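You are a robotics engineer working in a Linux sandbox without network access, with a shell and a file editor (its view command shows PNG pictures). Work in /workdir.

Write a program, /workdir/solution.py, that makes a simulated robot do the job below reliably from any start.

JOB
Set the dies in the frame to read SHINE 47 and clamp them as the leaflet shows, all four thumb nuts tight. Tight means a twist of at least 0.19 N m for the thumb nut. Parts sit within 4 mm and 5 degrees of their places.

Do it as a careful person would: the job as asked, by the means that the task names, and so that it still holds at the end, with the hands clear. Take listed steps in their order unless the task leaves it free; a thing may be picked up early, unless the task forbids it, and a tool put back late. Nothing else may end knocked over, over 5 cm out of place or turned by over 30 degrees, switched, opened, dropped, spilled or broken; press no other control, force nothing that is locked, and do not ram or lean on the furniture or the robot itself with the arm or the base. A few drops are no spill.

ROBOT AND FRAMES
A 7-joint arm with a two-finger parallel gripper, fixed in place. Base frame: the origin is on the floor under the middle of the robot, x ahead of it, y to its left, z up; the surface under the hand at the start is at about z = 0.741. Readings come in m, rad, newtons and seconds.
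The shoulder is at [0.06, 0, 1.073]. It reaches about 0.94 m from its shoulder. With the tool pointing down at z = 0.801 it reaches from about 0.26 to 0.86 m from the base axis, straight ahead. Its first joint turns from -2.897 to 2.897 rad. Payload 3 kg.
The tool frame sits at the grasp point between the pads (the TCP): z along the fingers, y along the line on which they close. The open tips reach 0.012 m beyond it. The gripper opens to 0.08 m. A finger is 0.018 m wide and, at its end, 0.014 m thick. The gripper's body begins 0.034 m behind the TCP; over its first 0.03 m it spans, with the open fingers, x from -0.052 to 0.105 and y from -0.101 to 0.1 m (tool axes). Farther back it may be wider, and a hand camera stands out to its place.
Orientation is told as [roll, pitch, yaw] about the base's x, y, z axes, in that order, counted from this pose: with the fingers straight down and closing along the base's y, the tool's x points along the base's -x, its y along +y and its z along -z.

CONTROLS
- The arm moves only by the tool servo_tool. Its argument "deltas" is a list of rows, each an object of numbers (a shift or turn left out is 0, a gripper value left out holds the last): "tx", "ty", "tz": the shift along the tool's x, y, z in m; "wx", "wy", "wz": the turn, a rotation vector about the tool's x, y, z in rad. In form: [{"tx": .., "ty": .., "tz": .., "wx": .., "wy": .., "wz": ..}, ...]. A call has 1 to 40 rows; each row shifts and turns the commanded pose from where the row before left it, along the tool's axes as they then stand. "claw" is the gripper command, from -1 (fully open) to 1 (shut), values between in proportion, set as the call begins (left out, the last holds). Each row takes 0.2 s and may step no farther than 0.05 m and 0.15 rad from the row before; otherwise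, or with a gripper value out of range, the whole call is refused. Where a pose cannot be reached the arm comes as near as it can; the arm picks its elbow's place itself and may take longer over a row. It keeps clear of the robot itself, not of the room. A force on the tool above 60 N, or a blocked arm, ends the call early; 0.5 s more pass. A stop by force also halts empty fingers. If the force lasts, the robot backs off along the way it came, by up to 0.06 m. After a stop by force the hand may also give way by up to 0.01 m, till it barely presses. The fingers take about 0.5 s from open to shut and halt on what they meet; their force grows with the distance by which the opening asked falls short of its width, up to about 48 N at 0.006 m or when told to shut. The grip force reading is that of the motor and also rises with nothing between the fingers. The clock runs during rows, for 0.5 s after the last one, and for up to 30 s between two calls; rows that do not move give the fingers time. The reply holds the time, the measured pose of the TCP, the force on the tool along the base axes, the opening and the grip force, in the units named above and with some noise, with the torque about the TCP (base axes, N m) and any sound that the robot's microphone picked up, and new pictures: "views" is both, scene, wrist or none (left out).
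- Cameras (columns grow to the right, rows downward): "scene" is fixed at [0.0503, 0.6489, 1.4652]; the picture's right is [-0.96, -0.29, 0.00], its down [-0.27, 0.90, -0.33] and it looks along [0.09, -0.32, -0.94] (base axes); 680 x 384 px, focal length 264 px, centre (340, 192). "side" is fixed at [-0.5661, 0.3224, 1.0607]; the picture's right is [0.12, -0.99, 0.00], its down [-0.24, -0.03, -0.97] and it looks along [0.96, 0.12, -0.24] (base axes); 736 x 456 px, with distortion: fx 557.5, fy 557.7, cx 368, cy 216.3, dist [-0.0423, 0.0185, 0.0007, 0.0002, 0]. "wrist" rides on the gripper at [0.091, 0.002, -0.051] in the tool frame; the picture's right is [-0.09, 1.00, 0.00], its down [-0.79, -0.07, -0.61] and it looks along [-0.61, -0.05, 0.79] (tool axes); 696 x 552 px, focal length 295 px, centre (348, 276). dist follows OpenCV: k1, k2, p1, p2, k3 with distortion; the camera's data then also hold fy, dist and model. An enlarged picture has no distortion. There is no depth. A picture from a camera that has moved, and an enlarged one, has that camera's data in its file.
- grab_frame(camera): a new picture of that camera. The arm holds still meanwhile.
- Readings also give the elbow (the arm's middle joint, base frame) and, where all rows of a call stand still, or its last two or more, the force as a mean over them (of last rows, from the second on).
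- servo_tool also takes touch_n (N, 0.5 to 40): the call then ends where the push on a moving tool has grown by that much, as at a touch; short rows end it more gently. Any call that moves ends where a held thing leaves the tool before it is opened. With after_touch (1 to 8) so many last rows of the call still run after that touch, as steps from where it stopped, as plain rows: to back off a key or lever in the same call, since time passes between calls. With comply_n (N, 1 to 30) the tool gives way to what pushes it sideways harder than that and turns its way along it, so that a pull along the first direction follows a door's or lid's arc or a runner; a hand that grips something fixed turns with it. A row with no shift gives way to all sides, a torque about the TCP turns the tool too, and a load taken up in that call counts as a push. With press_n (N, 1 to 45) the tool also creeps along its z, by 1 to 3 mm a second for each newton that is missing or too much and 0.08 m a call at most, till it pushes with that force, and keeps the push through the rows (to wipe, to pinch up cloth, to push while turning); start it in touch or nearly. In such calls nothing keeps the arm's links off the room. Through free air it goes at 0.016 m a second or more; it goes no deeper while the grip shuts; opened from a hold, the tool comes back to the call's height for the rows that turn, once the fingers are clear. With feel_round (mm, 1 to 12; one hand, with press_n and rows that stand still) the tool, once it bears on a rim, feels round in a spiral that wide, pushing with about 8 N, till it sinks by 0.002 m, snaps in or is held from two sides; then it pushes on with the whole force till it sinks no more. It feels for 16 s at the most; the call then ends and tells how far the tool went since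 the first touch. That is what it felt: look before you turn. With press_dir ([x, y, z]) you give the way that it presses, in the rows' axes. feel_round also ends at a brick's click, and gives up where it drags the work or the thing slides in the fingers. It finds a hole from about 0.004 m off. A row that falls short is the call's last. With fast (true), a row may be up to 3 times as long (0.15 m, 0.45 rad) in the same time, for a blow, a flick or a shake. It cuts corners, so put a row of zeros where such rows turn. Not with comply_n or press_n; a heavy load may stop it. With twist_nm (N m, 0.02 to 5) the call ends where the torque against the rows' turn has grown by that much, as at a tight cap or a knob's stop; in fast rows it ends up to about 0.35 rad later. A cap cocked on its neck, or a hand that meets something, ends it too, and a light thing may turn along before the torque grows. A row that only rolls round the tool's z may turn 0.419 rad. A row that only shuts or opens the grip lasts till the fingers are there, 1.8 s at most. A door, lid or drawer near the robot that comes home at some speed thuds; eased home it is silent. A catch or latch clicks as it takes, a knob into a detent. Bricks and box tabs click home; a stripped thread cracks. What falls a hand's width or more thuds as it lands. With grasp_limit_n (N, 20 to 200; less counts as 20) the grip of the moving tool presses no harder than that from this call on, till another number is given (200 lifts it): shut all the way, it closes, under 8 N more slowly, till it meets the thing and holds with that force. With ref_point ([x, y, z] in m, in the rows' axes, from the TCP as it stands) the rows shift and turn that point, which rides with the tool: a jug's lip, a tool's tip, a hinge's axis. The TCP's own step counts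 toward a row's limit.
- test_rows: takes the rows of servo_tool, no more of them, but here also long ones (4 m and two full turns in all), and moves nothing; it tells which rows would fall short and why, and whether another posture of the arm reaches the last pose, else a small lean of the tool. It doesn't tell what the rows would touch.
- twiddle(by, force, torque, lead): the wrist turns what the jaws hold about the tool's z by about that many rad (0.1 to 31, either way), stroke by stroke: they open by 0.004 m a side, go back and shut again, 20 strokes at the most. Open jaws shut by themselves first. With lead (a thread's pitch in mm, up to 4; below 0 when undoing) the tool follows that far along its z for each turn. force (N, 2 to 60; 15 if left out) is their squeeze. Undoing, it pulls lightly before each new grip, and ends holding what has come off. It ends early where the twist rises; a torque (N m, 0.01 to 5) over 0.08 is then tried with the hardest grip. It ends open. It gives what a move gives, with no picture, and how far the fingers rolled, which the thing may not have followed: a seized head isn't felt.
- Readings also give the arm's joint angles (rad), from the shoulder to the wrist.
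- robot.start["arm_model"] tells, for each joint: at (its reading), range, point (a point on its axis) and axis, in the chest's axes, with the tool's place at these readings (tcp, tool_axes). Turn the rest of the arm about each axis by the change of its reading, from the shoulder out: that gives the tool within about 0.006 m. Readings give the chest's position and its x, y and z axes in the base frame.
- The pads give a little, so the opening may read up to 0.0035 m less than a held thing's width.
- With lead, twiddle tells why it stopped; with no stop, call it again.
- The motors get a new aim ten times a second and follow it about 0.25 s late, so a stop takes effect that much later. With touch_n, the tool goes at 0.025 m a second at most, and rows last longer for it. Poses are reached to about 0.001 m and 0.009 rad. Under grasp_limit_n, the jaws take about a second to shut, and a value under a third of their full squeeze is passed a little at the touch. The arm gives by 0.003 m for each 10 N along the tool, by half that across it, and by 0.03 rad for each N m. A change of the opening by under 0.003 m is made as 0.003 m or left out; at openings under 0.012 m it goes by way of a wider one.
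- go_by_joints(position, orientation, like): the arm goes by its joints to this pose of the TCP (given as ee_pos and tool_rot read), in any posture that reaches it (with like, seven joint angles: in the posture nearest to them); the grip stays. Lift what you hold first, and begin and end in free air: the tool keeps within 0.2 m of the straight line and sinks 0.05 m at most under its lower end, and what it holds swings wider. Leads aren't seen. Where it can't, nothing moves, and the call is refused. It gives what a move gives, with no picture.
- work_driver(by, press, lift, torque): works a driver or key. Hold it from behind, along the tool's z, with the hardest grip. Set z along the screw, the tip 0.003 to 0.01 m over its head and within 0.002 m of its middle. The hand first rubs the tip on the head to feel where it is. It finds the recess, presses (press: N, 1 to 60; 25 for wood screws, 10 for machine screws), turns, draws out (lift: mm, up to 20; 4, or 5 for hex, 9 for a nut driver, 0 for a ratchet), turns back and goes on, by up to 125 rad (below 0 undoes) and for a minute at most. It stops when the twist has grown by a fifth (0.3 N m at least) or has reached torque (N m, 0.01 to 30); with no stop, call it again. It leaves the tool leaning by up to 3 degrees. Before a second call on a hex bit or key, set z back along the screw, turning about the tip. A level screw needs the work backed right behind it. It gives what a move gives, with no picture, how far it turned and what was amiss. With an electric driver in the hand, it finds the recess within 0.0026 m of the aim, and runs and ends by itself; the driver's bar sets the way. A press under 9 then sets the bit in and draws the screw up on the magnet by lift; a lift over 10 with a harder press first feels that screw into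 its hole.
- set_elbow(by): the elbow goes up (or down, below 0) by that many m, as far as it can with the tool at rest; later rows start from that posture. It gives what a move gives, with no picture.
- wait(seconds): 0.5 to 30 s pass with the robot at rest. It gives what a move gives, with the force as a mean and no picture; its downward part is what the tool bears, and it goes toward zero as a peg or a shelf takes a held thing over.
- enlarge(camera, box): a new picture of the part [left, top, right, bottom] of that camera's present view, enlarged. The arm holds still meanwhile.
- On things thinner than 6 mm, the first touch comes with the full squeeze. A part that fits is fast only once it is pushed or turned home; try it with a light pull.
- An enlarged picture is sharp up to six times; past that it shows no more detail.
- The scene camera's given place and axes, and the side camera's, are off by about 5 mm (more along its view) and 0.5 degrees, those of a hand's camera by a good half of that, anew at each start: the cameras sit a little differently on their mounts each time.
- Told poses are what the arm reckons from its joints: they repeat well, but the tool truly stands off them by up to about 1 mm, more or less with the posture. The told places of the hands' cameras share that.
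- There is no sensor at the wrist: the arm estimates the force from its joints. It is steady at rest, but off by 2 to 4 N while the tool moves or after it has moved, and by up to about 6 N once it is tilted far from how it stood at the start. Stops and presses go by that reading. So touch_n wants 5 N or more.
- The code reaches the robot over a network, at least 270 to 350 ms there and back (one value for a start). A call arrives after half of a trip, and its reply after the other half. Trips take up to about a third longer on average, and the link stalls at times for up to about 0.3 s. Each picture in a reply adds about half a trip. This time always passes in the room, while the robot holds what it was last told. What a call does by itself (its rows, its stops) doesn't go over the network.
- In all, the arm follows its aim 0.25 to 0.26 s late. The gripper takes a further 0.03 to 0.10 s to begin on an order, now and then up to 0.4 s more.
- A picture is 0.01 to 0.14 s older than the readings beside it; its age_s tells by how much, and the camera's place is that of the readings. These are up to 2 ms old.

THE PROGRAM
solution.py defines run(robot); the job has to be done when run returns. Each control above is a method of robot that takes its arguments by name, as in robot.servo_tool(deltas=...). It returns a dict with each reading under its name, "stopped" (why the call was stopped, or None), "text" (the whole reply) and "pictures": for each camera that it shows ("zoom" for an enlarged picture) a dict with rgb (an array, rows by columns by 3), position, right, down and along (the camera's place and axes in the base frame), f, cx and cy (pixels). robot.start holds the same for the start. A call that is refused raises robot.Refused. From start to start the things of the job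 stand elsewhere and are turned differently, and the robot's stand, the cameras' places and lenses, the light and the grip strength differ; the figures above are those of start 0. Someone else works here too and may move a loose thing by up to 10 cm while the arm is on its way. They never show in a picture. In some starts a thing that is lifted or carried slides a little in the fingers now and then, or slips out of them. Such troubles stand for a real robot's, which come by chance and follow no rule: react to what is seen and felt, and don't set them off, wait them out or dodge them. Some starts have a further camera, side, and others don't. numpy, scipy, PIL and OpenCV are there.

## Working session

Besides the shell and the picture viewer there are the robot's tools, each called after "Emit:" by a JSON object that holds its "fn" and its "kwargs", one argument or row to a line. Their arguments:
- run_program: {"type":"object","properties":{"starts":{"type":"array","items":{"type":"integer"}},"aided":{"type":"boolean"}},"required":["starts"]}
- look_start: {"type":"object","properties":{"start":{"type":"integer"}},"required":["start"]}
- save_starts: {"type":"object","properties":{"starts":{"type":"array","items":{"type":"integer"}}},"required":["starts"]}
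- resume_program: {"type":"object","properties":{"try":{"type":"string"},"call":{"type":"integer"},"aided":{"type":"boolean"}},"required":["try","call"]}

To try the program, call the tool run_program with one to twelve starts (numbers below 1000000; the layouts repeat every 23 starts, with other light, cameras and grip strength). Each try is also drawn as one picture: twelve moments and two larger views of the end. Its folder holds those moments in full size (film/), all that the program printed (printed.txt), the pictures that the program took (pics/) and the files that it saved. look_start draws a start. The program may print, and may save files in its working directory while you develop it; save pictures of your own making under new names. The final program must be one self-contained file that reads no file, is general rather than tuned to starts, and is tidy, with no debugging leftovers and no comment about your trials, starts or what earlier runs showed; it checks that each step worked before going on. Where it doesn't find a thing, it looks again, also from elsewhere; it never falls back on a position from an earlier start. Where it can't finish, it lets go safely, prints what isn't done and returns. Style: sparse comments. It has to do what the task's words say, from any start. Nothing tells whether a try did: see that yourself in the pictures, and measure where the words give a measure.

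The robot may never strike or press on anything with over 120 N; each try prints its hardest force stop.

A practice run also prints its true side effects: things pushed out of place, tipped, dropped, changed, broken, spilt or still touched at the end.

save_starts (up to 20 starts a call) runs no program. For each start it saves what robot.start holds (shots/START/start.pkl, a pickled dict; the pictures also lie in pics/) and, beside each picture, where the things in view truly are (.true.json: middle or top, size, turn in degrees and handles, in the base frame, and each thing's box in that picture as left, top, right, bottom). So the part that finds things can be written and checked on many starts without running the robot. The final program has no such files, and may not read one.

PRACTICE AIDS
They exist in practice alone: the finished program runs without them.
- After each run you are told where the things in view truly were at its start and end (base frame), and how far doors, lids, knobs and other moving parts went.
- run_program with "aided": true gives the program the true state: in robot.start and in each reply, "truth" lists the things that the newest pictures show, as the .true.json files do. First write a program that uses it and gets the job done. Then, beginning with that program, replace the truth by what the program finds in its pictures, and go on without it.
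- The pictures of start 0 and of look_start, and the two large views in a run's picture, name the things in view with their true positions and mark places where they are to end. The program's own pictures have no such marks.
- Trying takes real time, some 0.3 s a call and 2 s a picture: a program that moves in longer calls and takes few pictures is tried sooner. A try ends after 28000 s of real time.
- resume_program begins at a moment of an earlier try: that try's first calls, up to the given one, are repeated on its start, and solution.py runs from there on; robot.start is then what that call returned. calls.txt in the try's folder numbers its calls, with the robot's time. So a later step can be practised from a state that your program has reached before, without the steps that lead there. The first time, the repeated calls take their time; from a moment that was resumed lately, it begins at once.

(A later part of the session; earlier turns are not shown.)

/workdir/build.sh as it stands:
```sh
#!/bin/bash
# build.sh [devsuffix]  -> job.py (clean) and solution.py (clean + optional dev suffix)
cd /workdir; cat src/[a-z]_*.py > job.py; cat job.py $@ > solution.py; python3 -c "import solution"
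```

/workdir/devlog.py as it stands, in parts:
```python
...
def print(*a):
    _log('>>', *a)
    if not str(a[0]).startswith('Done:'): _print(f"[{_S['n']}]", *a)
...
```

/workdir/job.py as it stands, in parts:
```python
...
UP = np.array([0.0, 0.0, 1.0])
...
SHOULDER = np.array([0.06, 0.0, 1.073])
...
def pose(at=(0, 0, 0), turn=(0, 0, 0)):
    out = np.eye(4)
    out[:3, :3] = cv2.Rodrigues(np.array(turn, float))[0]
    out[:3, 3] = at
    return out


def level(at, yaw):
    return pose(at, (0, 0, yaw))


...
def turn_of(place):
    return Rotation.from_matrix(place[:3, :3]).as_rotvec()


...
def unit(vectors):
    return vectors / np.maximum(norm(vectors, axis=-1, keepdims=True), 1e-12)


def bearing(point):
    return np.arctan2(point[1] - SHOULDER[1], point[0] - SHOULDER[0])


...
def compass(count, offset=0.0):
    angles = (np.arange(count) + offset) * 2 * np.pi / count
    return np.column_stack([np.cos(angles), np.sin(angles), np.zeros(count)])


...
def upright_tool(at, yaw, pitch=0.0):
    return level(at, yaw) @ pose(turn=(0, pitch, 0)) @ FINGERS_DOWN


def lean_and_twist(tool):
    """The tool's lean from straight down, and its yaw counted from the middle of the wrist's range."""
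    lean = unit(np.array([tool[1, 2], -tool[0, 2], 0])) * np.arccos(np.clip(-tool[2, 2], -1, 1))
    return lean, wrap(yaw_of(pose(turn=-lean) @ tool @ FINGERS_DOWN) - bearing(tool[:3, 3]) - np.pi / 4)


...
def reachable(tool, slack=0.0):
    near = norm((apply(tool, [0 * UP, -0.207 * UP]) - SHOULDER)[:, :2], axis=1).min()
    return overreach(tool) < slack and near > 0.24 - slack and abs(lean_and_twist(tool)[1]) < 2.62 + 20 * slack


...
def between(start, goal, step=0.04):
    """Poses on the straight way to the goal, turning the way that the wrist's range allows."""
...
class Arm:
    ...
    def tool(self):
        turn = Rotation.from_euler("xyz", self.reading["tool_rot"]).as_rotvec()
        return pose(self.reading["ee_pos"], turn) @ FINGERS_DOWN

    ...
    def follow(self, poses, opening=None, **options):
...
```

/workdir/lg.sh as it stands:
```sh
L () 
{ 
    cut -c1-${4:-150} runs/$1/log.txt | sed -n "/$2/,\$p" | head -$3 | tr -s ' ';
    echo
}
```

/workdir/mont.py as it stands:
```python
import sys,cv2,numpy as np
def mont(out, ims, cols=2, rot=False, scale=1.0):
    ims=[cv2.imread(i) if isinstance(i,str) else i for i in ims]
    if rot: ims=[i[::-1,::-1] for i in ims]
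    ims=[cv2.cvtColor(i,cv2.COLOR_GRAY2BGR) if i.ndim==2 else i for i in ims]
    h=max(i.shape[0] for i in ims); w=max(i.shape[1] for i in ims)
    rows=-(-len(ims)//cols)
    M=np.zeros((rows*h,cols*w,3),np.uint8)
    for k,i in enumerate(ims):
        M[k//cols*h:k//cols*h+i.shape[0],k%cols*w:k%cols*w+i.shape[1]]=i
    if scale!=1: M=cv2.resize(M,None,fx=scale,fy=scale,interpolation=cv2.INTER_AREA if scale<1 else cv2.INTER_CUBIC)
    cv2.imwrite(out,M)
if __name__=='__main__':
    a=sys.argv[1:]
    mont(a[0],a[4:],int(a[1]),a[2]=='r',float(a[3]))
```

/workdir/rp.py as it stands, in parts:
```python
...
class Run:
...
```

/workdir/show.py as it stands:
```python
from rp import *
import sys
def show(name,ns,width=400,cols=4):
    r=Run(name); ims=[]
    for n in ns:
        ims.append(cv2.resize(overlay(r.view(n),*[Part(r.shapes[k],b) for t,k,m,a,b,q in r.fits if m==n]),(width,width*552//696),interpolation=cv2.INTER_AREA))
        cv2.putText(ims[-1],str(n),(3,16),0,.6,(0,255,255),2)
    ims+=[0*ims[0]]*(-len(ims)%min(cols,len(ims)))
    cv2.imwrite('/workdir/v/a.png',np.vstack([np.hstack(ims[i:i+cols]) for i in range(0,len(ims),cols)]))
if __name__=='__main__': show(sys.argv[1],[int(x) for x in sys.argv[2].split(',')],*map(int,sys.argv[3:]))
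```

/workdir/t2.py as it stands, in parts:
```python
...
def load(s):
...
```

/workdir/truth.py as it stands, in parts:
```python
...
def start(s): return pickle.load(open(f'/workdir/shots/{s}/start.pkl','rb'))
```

```bash
cd /workdir && . ./lg.sh; L 032_start14 'INJECT drop bar' 12 170;  L 032_start14 '^.33[0-9] ' 34 170; python3 show.py 032_start14 291,296,335,353,362,363 460 3
```

```text
[283 543s] INJECT drop bar [ 34.5 -97.9 48. ] yaw 179.5 tilt 0.3
[286 548s] >> bar: injected slip; trying again
[291 561s] scan + - bar[ 34.5 -98.1 67.4]t0q1.00
[294 565s] measure bar [ 59.9 -92.8 0.1] yaw 176.3 tilt 0.0 d [-0.3 -0.6 0.5] q 0.71
[294 565s] measure bar [ 59.9 -92.8 0.1] yaw 176.3 tilt 0.0 d [-0.3 -0.6 0.5] q 0.71
[294 565s] grasp bar cost 2.1 final True r 0.518 [ 0. 0. 15.6] yaw -0.0 tilt 0.0
[296 572s] measure bar [ 60.1 -93.2 0.1] yaw 176.3 tilt 0.0 d [-0.2 0.4 -0. ] q 0.82
[299 578s] servo_tool {'touch_n': 8} -> stopped in row 3: the force on the tool changed by as much a [0.5042, 0.2669, 0.7729] [0.3, -1.1, 1.4] w 0.0263 
[299 578s] ease False [ 0.4 -0.5 -17.2] [0.3, -1.1, 1.4]
[299 578s] >> bar: the fingers met something on their way down; trying again
[304 586s] measure bar [ 60. -93. 0.1] yaw 176.3 tilt 0.0 d [ 0.2 -0.2 -0. ] q 0.71
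[304 586s] measure bar [ 60. -93. 0.1] yaw 176.3 tilt 0.0 d [ 0.2 -0.2 -0. ] q 0.71

[330 640s] servo_tool {'touch_n': 8} -> stopped in row 3: the force on the tool changed by as much a [0.5042, 0.2675, 0.773] [1.2, -0.3, 0.2] w 0.0266 
[330 640s] ease False [ -0.6 0.4 -17.4] [1.2, -0.3, 0.2]
[330 640s] >> bar: the fingers met something on their way down; trying again
[333 648s] joints servo_tool [-0. 0.4 0.7 1.7 -0.2 1.5 0.2] [0.5335, 0.3041, 1.0037]
[335 648s] measure bar [ 60. -92.8 0.1] yaw 176.3 tilt 0.0 d [-0.5 0.2 0.1] q 0.71
[335 648s] measure bar [ 60. -92.8 0.1] yaw 176.3 tilt 0.0 d [-0.5 0.2 0.1] q 0.71
[335 648s] grasp bar cost 11.2 final False r 0.518 [-51.2 0. 15.6] yaw -0.0 tilt 0.0
[337 655s] measure bar [ 60. -93.1 0.6] yaw 176.3 tilt 0.0 d [-0. 0.3 0.4] q 0.64
[337 655s] measure bar [ 60. -93.1 0.6] yaw 176.3 tilt 0.0 d [0. 0.3 0.4] q 0.64
[340 662s] seized bar w 20.0/20.5
[343 668s] set down [ 52.8 -101. 0.6] yaw 176.4 tilt 0.1
[346 672s] measure bar [ 52.9 -99.9 -0.2] yaw 176.2 tilt 0.0 d [-0.1 -1.1 -0.8] q 0.71
[346 672s] measure bar [ 53. -99.9 -0.2] yaw 176.2 tilt 0.0 d [-0.1 -1.1 -0.8] q 0.71
[346 672s] grasp bar cost 0.1 final True r 0.510 [ 0. 0. 15.6] yaw -0.0 tilt 0.0
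[348 679s] measure bar [ 53.2 -100.4 0.2] yaw 176.1 tilt 0.0 d [-0.3 0.5 0.4] q 0.84
[352 687s] seized bar w 20.4/20.5
[354 690s] hold bar moved 11.4 | 0.39>1.00 [0. 0.5 6.3][-0. -0.1 0. ] TAKEN
[354 690s] >> bar: the bar has slid too far in the fingers; trying again
[356 699s] servo_tool {'touch_n': 8} -> stopped in row 9: the force on the tool changed by as much a [0.5606, 0.4055, 0.7823] [0.6, -0.2, -2.0] w 0.0204 
[356 699s] ease False [ -0.2 -0.6 -37. ] [0.6, -0.2, -2.0]
[358 702s] set down [-0.1 44.5 37.7] yaw 179.8 tilt 0.5
[359 707s] joints servo_tool [ 0.5 0.9 0.5 0.8 -0.3 1.9 0.2] [0.5804, 0.4434, 1.0411]
[360 707s] scan + bar[-22.6 44.6 32.7]t4q0.91 - bar[-0.1 44.5 37.7]t1q1.00
[361 707s] measure bar [-24.6 44.6 33.5] yaw 179.9 tilt 2.8 d [2. 0. 0.7] q 0.99 | 0.73>0.99 [3.9 0.2 3.5][-0.4 1.7 -0.1] TAKEN
[361 707s] grasp bar cost 0.1 final True r 0.643 [ 0. 0. 15.6] yaw -0.0 tilt 0.0
[362 715s] joints servo_tool [-0.1 0.8 0.8 1.8 -0.7 0.8 -1.4] [0.6027, 0.3619, 0.8247]
[363 715s] measure bar [-24.6 44.3 34.6] yaw 179.9 tilt 2.4 d [0.1 0.3 1.1] q 0.97 | 0.50>0.97 [ 0.1 -0. 5.1][-0.3 2.2 -0.1] TAKEN
[367 723s] seized bar w 19.6/20.5
[369 724s] hold bar moved 0.7 | 0.97>0.98 [ 0. 0. -0.4][0. 0.3 0. ]
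[372 728s] hold bar moved 0.0 | 1.00>1.00 [-0. 0. -0.4][ 0. 0.2 -0. ]
[375 733s] measure bar [-1.4 43.6 27.4] yaw 180.0 tilt 0.3 d [ 1.4 0.2 10.5] q 1.00 | 0.49>1.00 [ 0.9 -0.1 10.1][-0. 0.3 -0.1] TAKEN
[376 739s] joints servo_tool [ 0.5 0.9 0.5 0.8 -0.3 1.9 0.1] [0.5836, 0.4456, 1.0309]
[378 739s] measure bar [-1.2 43.8 26.9] yaw 179.9 tilt 0.0 d [-0.2 -0.2 -0.5] q 0.98 | 0.98>1.00 [-0.1 0. 0. ][-0.6 -0.1 -0. ]
[378 739s] grasp bar cost 5.4 final True r 0.644 [ 0. 0. 15.6] yaw -0.0 tilt 0.0
Traceback (most recent call last):
  File "/workdir/show.py", line 10, in <module>
    if __name__=='__main__': show(sys.argv[1],[int(x) for x in sys.argv[2].split(',')],*map(int,sys.argv[3:]))
                             ~~~~^^^^^^^^^^^^^^^^^^^^^^^^^^^^^^^^^^^^^^^^^^^^^^^^^^^^^^^^^^^^^^^^^^^^^^^^^^^^^
  File "/workdir/show.py", line 6, in show
    ims.append(cv2.resize(overlay(r.view(n),*[Part(r.shapes[k],b) for t,k,m,a,b,q in r.fits if m==n]),(width,width*552//696),interpolation=cv2.INTER_AREA))
                                  ~~~~~~^^^
  File "/workdir/rp.py", line 14, in view
    m=s.D['views'][n]; return View(dict(m['pic'],rgb=cv2.imread(s.files[n])[...,::-1]),m['tool'],m['opening'],s.D.get('correction',np.eye(4)))
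      ~~~~~~~~~~~~^^^
KeyError: 353
```

View /workdir/v/a.png

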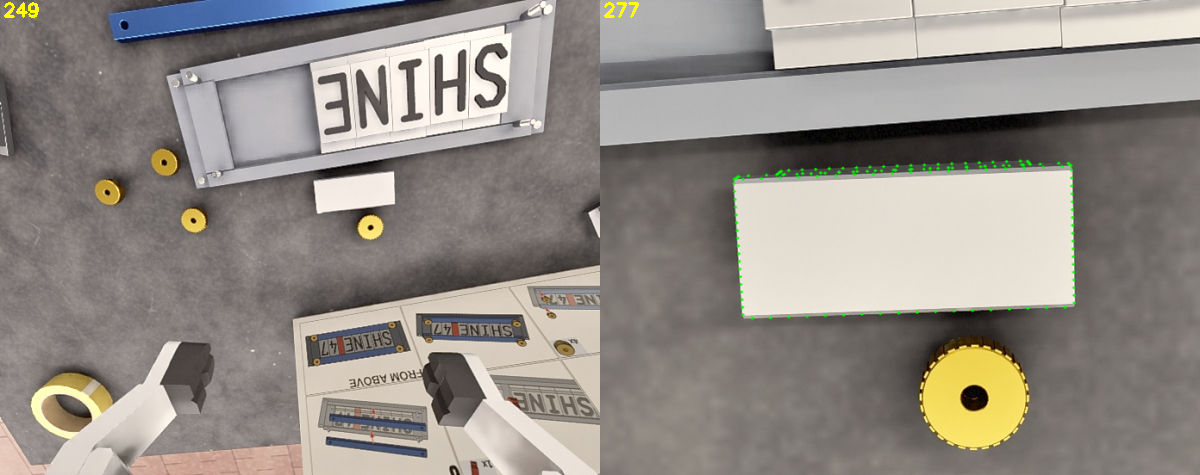

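```bash
cd /workdir && sed -i 's/    for n in ns:/    for n in [min(m for m in r.files if m>=n) for n in ns]:/' show.py; python3 show.py 032_start14 291,296,346,348,354,362 460 3
```

```text
(no output)
```

View /workdir/v/a.png

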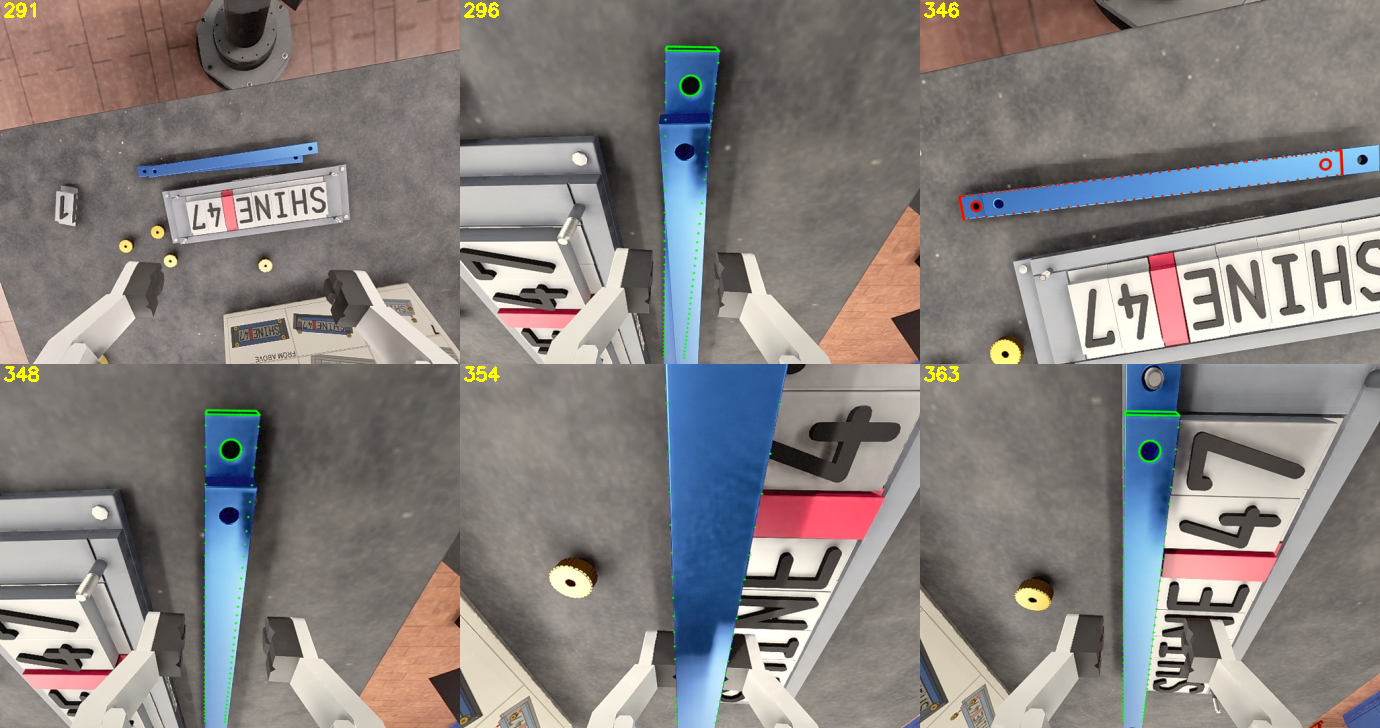

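```bash
cd /workdir && . ./lg.sh; L 032_start3 'INJECT drop bar' 6 170;  L 032_start3 '^.33[0-9] ' 16 150; L 032_start21 'INJECT drop spacer' 26 150; L 032_start11 '^.52[0-9] ' 26 150; python3 show.py 032_start3 292,362 460 2; cp v/a.png v/b.png; python3 show.py 032_start21 221,224,236 460 3
```

```text
[284 606s] INJECT drop bar [ 61.2 -54.2 48.5] yaw 174.7 tilt 0.3
[287 611s] >> bar: injected slip; trying again
[290 616s] joints servo_tool [-0. 0.3 0.7 2.4 -0.3 0.5 -1.2] [0.4402, 0.3076, 0.8654]
[292 621s] scan + - bar[ 61.9 -54.5 68. ]t0q1.00
[295 626s] measure bar [-84.5 -95.5 -0. ] yaw 171.2 tilt 0.0 d [-0.3 -0.3 0.5] q 0.82
[295 626s] grasp bar cost 0.0 final True r 0.474 [ 0. 0. 15.4] yaw -0.0 tilt 0.0

[332 703s] joints servo_tool [ 0.4 0.2 0.6 2. -0.1 1.4 0.1] [0.3126, 0.4273, 1.0086]
[334 703s] measure bar [-84.5 -95.5 0. ] yaw 171.1 tilt 0.0 d [-0.3 -0.2 0.7] q 0.82
[334 703s] grasp bar cost 12.0 final False r 0.473 [-97.9 0. 15.4] yaw -0.0 tilt 0.0
[335 711s] joints servo_tool [ 0.2 0.3 0.5 2.6 -0.5 0.3 -0.9] [0.3652, 0.312, 0.7983]
[336 711s] measure bar [-84.6 -95.8 -0.6] yaw 171.1 tilt 0.0 d [ 0. 0.2 -0.6] q 0.82
[340 718s] seized bar w 19.2/19.6
[343 724s] set down [-84.5 -96. 0.6] yaw 177.1 tilt 0.3
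[344 728s] joints servo_tool [ 0.4 0.2 0.7 2. -0.1 1.4 0.1] [0.3135, 0.4263, 1.0103]
[346 728s] measure bar [-84. -95.1 -0.2] yaw 176.9 tilt 0.0 d [-0.4 -0.9 -0.8] q 0.85
[346 728s] grasp bar cost 6.0 final True r 0.474 [ 0. 0. 15.4] yaw -0.0 tilt 0.0
[347 736s] joints servo_tool [ 0.2 0.4 0.5 2.5 -0.5 0.3 -1. ] [0.3676, 0.3277, 0.7984]
[348 736s] measure bar [-84.2 -95.4 -0.4] yaw 176.8 tilt 0.0 d [ 0.2 0.3 -0.3] q 0.84
[352 744s] seized bar w 19.2/19.6
[354 747s] hold bar moved 0.5 | 0.84>0.83 [-0. 0. 1.1][ 0. -0.4 0. ]
[357 751s] hold bar moved 0.0 | 0.80>0.75 [0. 0. 0.6][ 0. -0.1 0. ]
[360 756s] measure bar [ 0.5 42.6 16. ] yaw 179.9 tilt 0.0 d [-0.5 -0.1 -0.1] q 0.99 | 0.99>0.99 [-1.2 -0. 1.7][-0. 0.4 0. ]

[212 393s] INJECT drop spacer [152.7 82.5 69.8] yaw -180.0 tilt 27.6
[215 398s] >> spacer: injected slip; trying again
[219 408s] joints servo_tool [ 0.4 0.9 0.6 0.8 -0.4 1.9 0.1] [0.5805, 0.4453, 1.0227]
[220 408s] scan + - spacer[152.6 82.7 89.9]t28q1.00
[221 412s] joints servo_tool [ 0.1 0.7 0.6 1.5 -0.3 1.4 0.2] [0.5726, 0.3426, 0.9236]
[222 412s] scan + spacer[293.6 74.1 -0.2]t0q0.69 - 
[223 415s] joints servo_tool [ 0.3 1.1 0.5 0.8 -0.4 1.8 0.1] [0.6828, 0.3308, 0.9331]
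[225 415s] measure spacer [293.6 73. 21. ] yaw -172.5 tilt 180.0 d [ 0.1 -0.9 21. ] q 0.98
[225 415s] grasp spacer cost 104.3 final False r 0.663 [-0. 31.6 -3.1] yaw 90.0 tilt 180.0
[227 422s] measure spacer [293.5 73.7 20.9] yaw -172.4 tilt 180.0 d [ 0. -0.8 0.1] q 1.00
[230 428s] seized spacer w 18.7/19.7
[231 436s] servo_tool {} -> stopped in row 9: the held thing left the tool; the commande [0.6074, 0.3186, 0.7691] [-0.9, -1.4, 0.5] w 0.0 
[231 436s] >> spacer: the spacer slipped out; trying again
[236 444s] scan + spacer[294.1 77.4 -0. ]t0q0.82 - spacer[292.9 73.8 35.5]t180q1.00
[237 444s] measure spacer [294.4 78.2 21. ] yaw 158.4 tilt 180.0 d [-0. -0.9 21. ] q 0.99
[237 444s] grasp spacer cost 51.3 final False r 0.668 [-0. 35.8 -3.8] yaw -90.0 tilt 120.0
[238 453s] joints servo_tool [-0.7 1.3 1.1 2.1 -2.9 0.7 -1.3] [0.6132, 0.3116, 0.8]
[239 453s] measure spacer [294.2 77.9 20.5] yaw 158.4 tilt 180.0 d [-0.1 0.3 0.5] q 0.97
[241 456s] >> spacer: the hand fell short of its pose; trying again
[243 459s] joints servo_tool [-0.8 1.4 1.2 2.1 -2.8 0.7 -1.5] [0.6133, 0.3117, 0.838]
[244 466s] joints servo_tool [-0.9 1.1 2. 2. -0.9 1.7 0.7] [0.4953, 0.2465, 1.1516]
[245 470s] joints go_by_joints [ 0.5 -0.2 0. 2.1 0. 1.3 -0. ] [0.4955, 0.2465, 1.152]
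[248 474s] measure spacer [294.5 78.2 21.1] yaw 158.4 tilt 180.0 d [-0. -0.8 21.1] q 0.99
[248 474s] grasp spacer cost 56.9 final False r 0.668 [-0. 35.8 -3.8] yaw -90.0 tilt 120.0
[249 483s] joints servo_tool [-0.7 1.4 1.1 2.1 -2.8 0.7 -1.4] [0.6138, 0.3111, 0.799]
[250 483s] measure spacer [294.3 77.9 20.5] yaw 158.5 tilt 180.0 d [-0. 0.4 0.6] q 0.93

[521 1373s] measure nut [ 49.4 120.1 -0.1] yaw 50.3 tilt 0.0 d [-0.5 0.5 -0.1] q 0.92
[524 1379s] seized nut w 25.4/26.6
[526 1384s] INJECT drop nut [156.8 -51.5 75.2] yaw 26.7 tilt 34.6
[529 1389s] >> nut: injected slip; trying again
[534 1398s] scan + nut[ 233.5 -120. -0. ]t0q0.94 - nut[156.4 -52.1 94.8]t35q1.00
[537 1402s] measure nut [ 234.6 -120.9 17.4] yaw 50.0 tilt 180.0 d [ 0. -1.4 17.4] q 1.00
[537 1402s] grasp nut cost 66.4 final False r 0.363 [-1.3 2.2 0.4] yaw -60.0 tilt 130.0
[539 1408s] measure nut [ 234.5 -120.5 17.4] yaw 50.0 tilt 180.0 d [-0.3 0.2 0. ] q 0.97
[542 1415s] seized nut w 25.1/26.6
[543 1420s] joints servo_tool [-0.5 0.6 0.7 3. -0. -0.6 -0.9] [0.3614, 0.1636, 0.7826]
[544 1421s] ease False [ -6.4 -1.1 -11.9] [0.6, 0.8, -2.7]
[546 1424s] set down [ 262. -147. 30.2] yaw 88.6 tilt 102.8
[548 1427s] scan + nut[ 279.1 -161.9 0.2]t0q0.94 - nut[ 262. -147. 30.2]t103q1.00
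[549 1427s] measure nut [ 279.1 -161.8 -0.1] yaw 49.7 tilt 0.0 d [ 0.1 0.1 -0.3] q 0.96
[549 1427s] grasp nut cost 0.0 final True r 0.331 [ 0. 0. 19.2] yaw 75.0 tilt 0.0
[551 1434s] measure nut [ 278.6 -161.6 -0. ] yaw 49.6 tilt 0.0 d [-0.2 0.5 0. ] q 0.96
[553 1439s] joints servo_tool [ 0.8 0.5 -0.6 2.4 -2.3 -0.4 1.3] [0.3604, 0.1396, 0.7664]
[554 1441s] seized nut w 25.4/26.6
[555 1444s] >> nut: the hand fell short of its pose; trying again
[560 1453s] joints servo_tool [ 1.2 0.6 -0.6 2.2 -2.5 -0.6 1.7] [0.3656, 0.2505, 0.8067]
[560 1453s] set down [196.5 -86.1 0.2] yaw 58.0 tilt 0.3
[561 1455s] joints servo_tool [ 1. 0.5 -0.4 2.1 -2.8 -0.6 2.1] [0.3672, 0.25, 0.8181]
[563 1455s] measure nut [196.9 -86. -0.1] yaw 58.0 tilt 0.0 d [ 0.3 -0.2 -0.2] q 0.93
[563 1455s] grasp nut cost 0.0 final True r 0.396 [ 0. 0. 19.2] yaw 75.0 tilt 0.0
[565 1460s] measure nut [197. -86.1 -0.1] yaw 58.1 tilt 0.0 d [-0.1 -0.2 -0. ] q 0.91
[568 1467s] seized nut w 25.4/26.6
```

View /workdir/v/b.png

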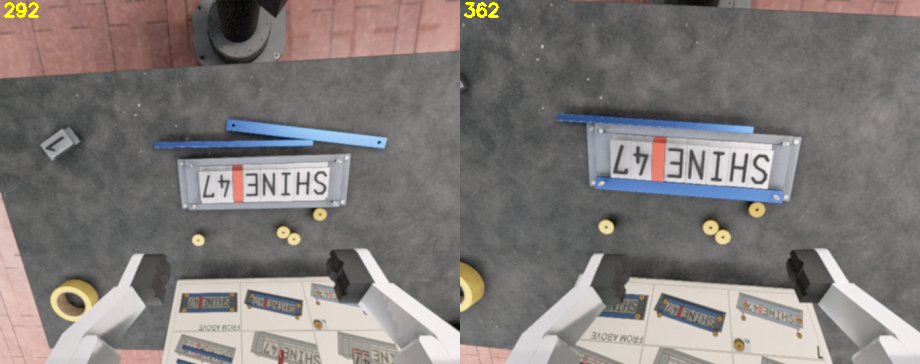

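View /workdir/v/a.png

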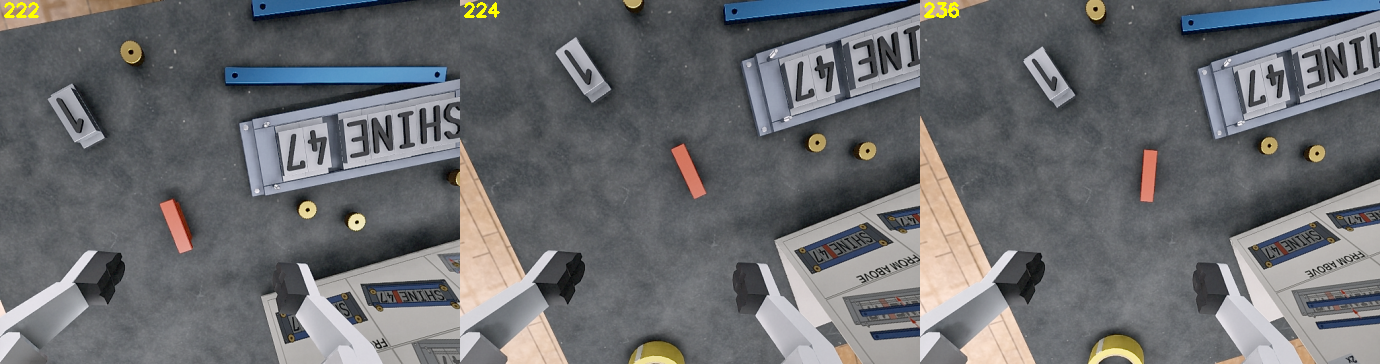

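```bash
cd /workdir && cat > x5.py <<'E'

import pickle
def run(robot):
    arm=Arm(robot); b=bearing(arm.tool[:3,3]); ground=level((*SHOULDER[:2],.741),.8)
    print([j.get('range') for j in robot.start['arm_model']['joints']] if 'joints' in robot.start['arm_model'] else str(robot.start['arm_model'])[:900])
    rng=np.random.default_rng(0); out=[]
    for r in (.36,.44,.52,.6,.68,.76):
        arm.follow(between(arm.tool,ground@upright_tool((r,0,.36),0,.3)))
        for i in range(110):
            lean=compass(1,rng.random())[0]*rng.uniform(.3,1.1)
            goal=ground@pose((r,0,.02),lean)@upright_tool((0,0,0),rng.uniform(-1.8,3.4))
            if not reachable(goal): continue
            poses=between(arm.tool,goal); steps=[inv(a)@b for a,b in zip([arm.tool]+poses,poses)]
            rows=[dict(zip(("tx","ty","tz","wx","wy","wz"),map(float,(*s[:3,3],*turn_of(s))))) for s in steps]
            t=robot.test_rows(deltas=rows); out.append((goal,t['text']))
    pickle.dump(out,open('rows.pkl','wb')); print(len(out))
E
./build.sh x5.py
```

```text
(no output)
```

Emit:
{"fn": "run_program", "kwargs": {
  "starts": [21],
  "aided": true
}}

```text
start 21: the program ran to its end; ended at 174 s after 570 calls; force stops 0; side effects: none; picture: runs/033_start21/film.png
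truly, at the start (base frame, m): letter s die middle [0.223, 0.782, 0.741], turned 105.0 degrees; letter h die middle [0.139, 0.67, 0.741], turned 106.0 degrees; letter i die middle [0.103, 0.539, 0.741], turned 63.0 degrees; letter n die middle [0.562, 0.243, 0.741], turned -136.0 degrees; letter e die middle [0.464, 0.205, 0.741], turned -22.0 degrees; die spacer middle [0.718, 0.442, 0.741], turned 141.0 degrees; figure four die middle [-0.013, 0.536, 0.741], turned 44.0 degrees; figure seven die middle [0.725, 0.27, 0.741], turned -67.0 degrees; clamp bar middle [0.227, 0.322, 0.735], turned 139.0 degrees; clamp bar middle [0.327, 0.361, 0.735], turned -48.0 degrees; thumb nut middle [0.495, 0.458, 0.739], turned -132.0 degrees; thumb nut middle [0.461, 0.53, 0.739], turned -41.0 degrees; thumb nut middle [0.307, 0.608, 0.739], turned 1.0 degrees; thumb nut middle [0.491, 0.138, 0.739], turned -130.0 degrees; figure one die middle [0.603, 0.127, 0.741], turned -23.0 degrees
truly, at the end (base frame, m): letter s die middle [0.223, 0.782, 0.741], turned 105.0 degrees; letter h die middle [0.139, 0.67, 0.741], turned 106.0 degrees; letter i die middle [0.103, 0.539, 0.741], turned 63.0 degrees; letter n die middle [0.562, 0.243, 0.741], turned -136.0 degrees; letter e die middle [0.464, 0.205, 0.741], turned -22.0 degrees; die spacer middle [0.718, 0.442, 0.741], turned 141.0 degrees; figure four die middle [-0.013, 0.536, 0.741], turned 44.0 degrees; figure seven die middle [0.725, 0.27, 0.741], turned -67.0 degrees; clamp bar middle [0.227, 0.322, 0.735], turned 139.0 degrees; clamp bar middle [0.327, 0.361, 0.735], turned -48.0 degrees; thumb nut middle [0.495, 0.458, 0.739], turned -132.0 degrees; thumb nut middle [0.461, 0.53, 0.739], turned -41.0 degrees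; thumb nut middle [0.307, 0.608, 0.739], turned 1.0 degrees; thumb nut middle [0.491, 0.138, 0.739], turned -130.0 degrees; leaflet middle [0.533, 0.7, 0.86], turned -34.0 degrees
{'at': [0.64874, -0.38991, 0.00716, 2.53788, 0.00314, 0.99274, 0.65415], 'range': [[-2.86234, 2.86234], [-1.72788, 1.72788], [-2.86234, 2.86234], [0.10472, 3.03687], [-2.86234, 2.86234], [-0.57596, 3.12414], [-3.64774, 2.07694]], 'point': [[0.06, 0.0, 0.0], [0.06, 0.0, 0.0], [-0.0357, -0.0726, 0.2923], [0.0247, -0.026, 0.3236], [0.3158, 0.1972, 0.1833], [0.3158, 0.1972, 0.1833], [0.3857, 0.2508, 0.0763]], 'axis': [[0.0, 0.0, 1.0], [-0.6042, 0.7968, 0.0], [-0.3029, -0.2297, 0.9249], [-0.6094, 0.7928, -0.0027], [0.6653, 0.5096, -0.5456], [-0.6081, 0.7939, -0.0001], [0.0008, 0.0004, -1.0]], 'slides': [False, False, False, False, False, False, False], 'tcp': [0.3858, 0.2508, -0.0237], 'tool_axes': [[-1.0, 0.0004, -0.0008], [0.0004, 1.0, 0.0004], [0.0008, 0.0004, -1.0]]}
563
```

```bash
cd /workdir && cat > t22.py <<'E'
from rp import *
from collections import Counter
import re
o=pickle.load(open('runs/033_start21/rows.pkl','rb'))
for t,c in Counter(re.sub(r'[-\d.]+','#',t)[:260] for g,t in o).most_common(4): print(c,t)
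def bend(tool):
    z=tool[:3,2]; flange=tool[:3,3]-.207*z-SHOULDER; w=flange-.088*unit(flange-flange@z*z); d=norm(w)
    el=np.arcsin(w[2]/d)-np.arccos(min(1,(d*d+.0476)/(.7856*d)))-.212
    ax=(level(0*UP,np.arctan2(w[1],w[0]))@pose(turn=(0,-el,0)))[:3,:3]
    return -z@ax[:,2], z@ax[:,1]
im=np.full((2*260,3*260*1+520,3),255,'u1')
for g,t in o:
    ok=not re.search('short|limit',t) or 'None' in t[:80] or 'No row' in t
    L=inv(level((*SHOULDER[:2],.741),.8))@g; k=int(round((L[0,3]-.36)/.08))
    c=(0,160,0) if ok else (0,0,255)
    cv2.circle(im,(int(130+260*(k%3)+130*L[0,2]),int(130+260*(k//3)+130*L[1,2])),3,c,-1)
    a,b=bend(g); cv2.circle(im,(int(1040+250*a),int(260+250*b)),3,c,-1)
cv2.line(im,(1040,0),(1040,520),(0,0,0)); cv2.imwrite('v/a.png',im)
for name,n in (('032_start21',239),('031_start14',222),('031_start14',231),('031_start14',240),('032_start11',539)):
    T=Run(name).D['views'][n]['tool']; print(name,n,np.round(bend(T),2).tolist(),round(lean_and_twist(T)[1],2))
E
python3 t22.py
```

```text
553 every row is in reach
2 would fall short: row #, # (row #: joint #, # at its end (# is at the shoulder); short by # m and # rad; another posture of the arm reaches the last pose)
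2 would fall short: row # (row #: joint # at its end (# is at the shoulder); short by # m and # rad; no clear posture reaches the last pose from here; it does with the tool turned by [#, #, #] rad about the base axes)
1 would fall short: row #, #, #, # (row #: joint # at its end (# is at the shoulder); short by # m and # rad; another posture of the arm reaches the last pose)
032_start21 239 [-0.79, -0.0] 2.26
031_start14 222 [0.95, -0.16] -0.48
031_start14 231 [0.95, -0.16] -0.49
031_start14 240 [-0.15, 0.17] -0.48
032_start11 539 [0.93, -0.22] -0.33
```

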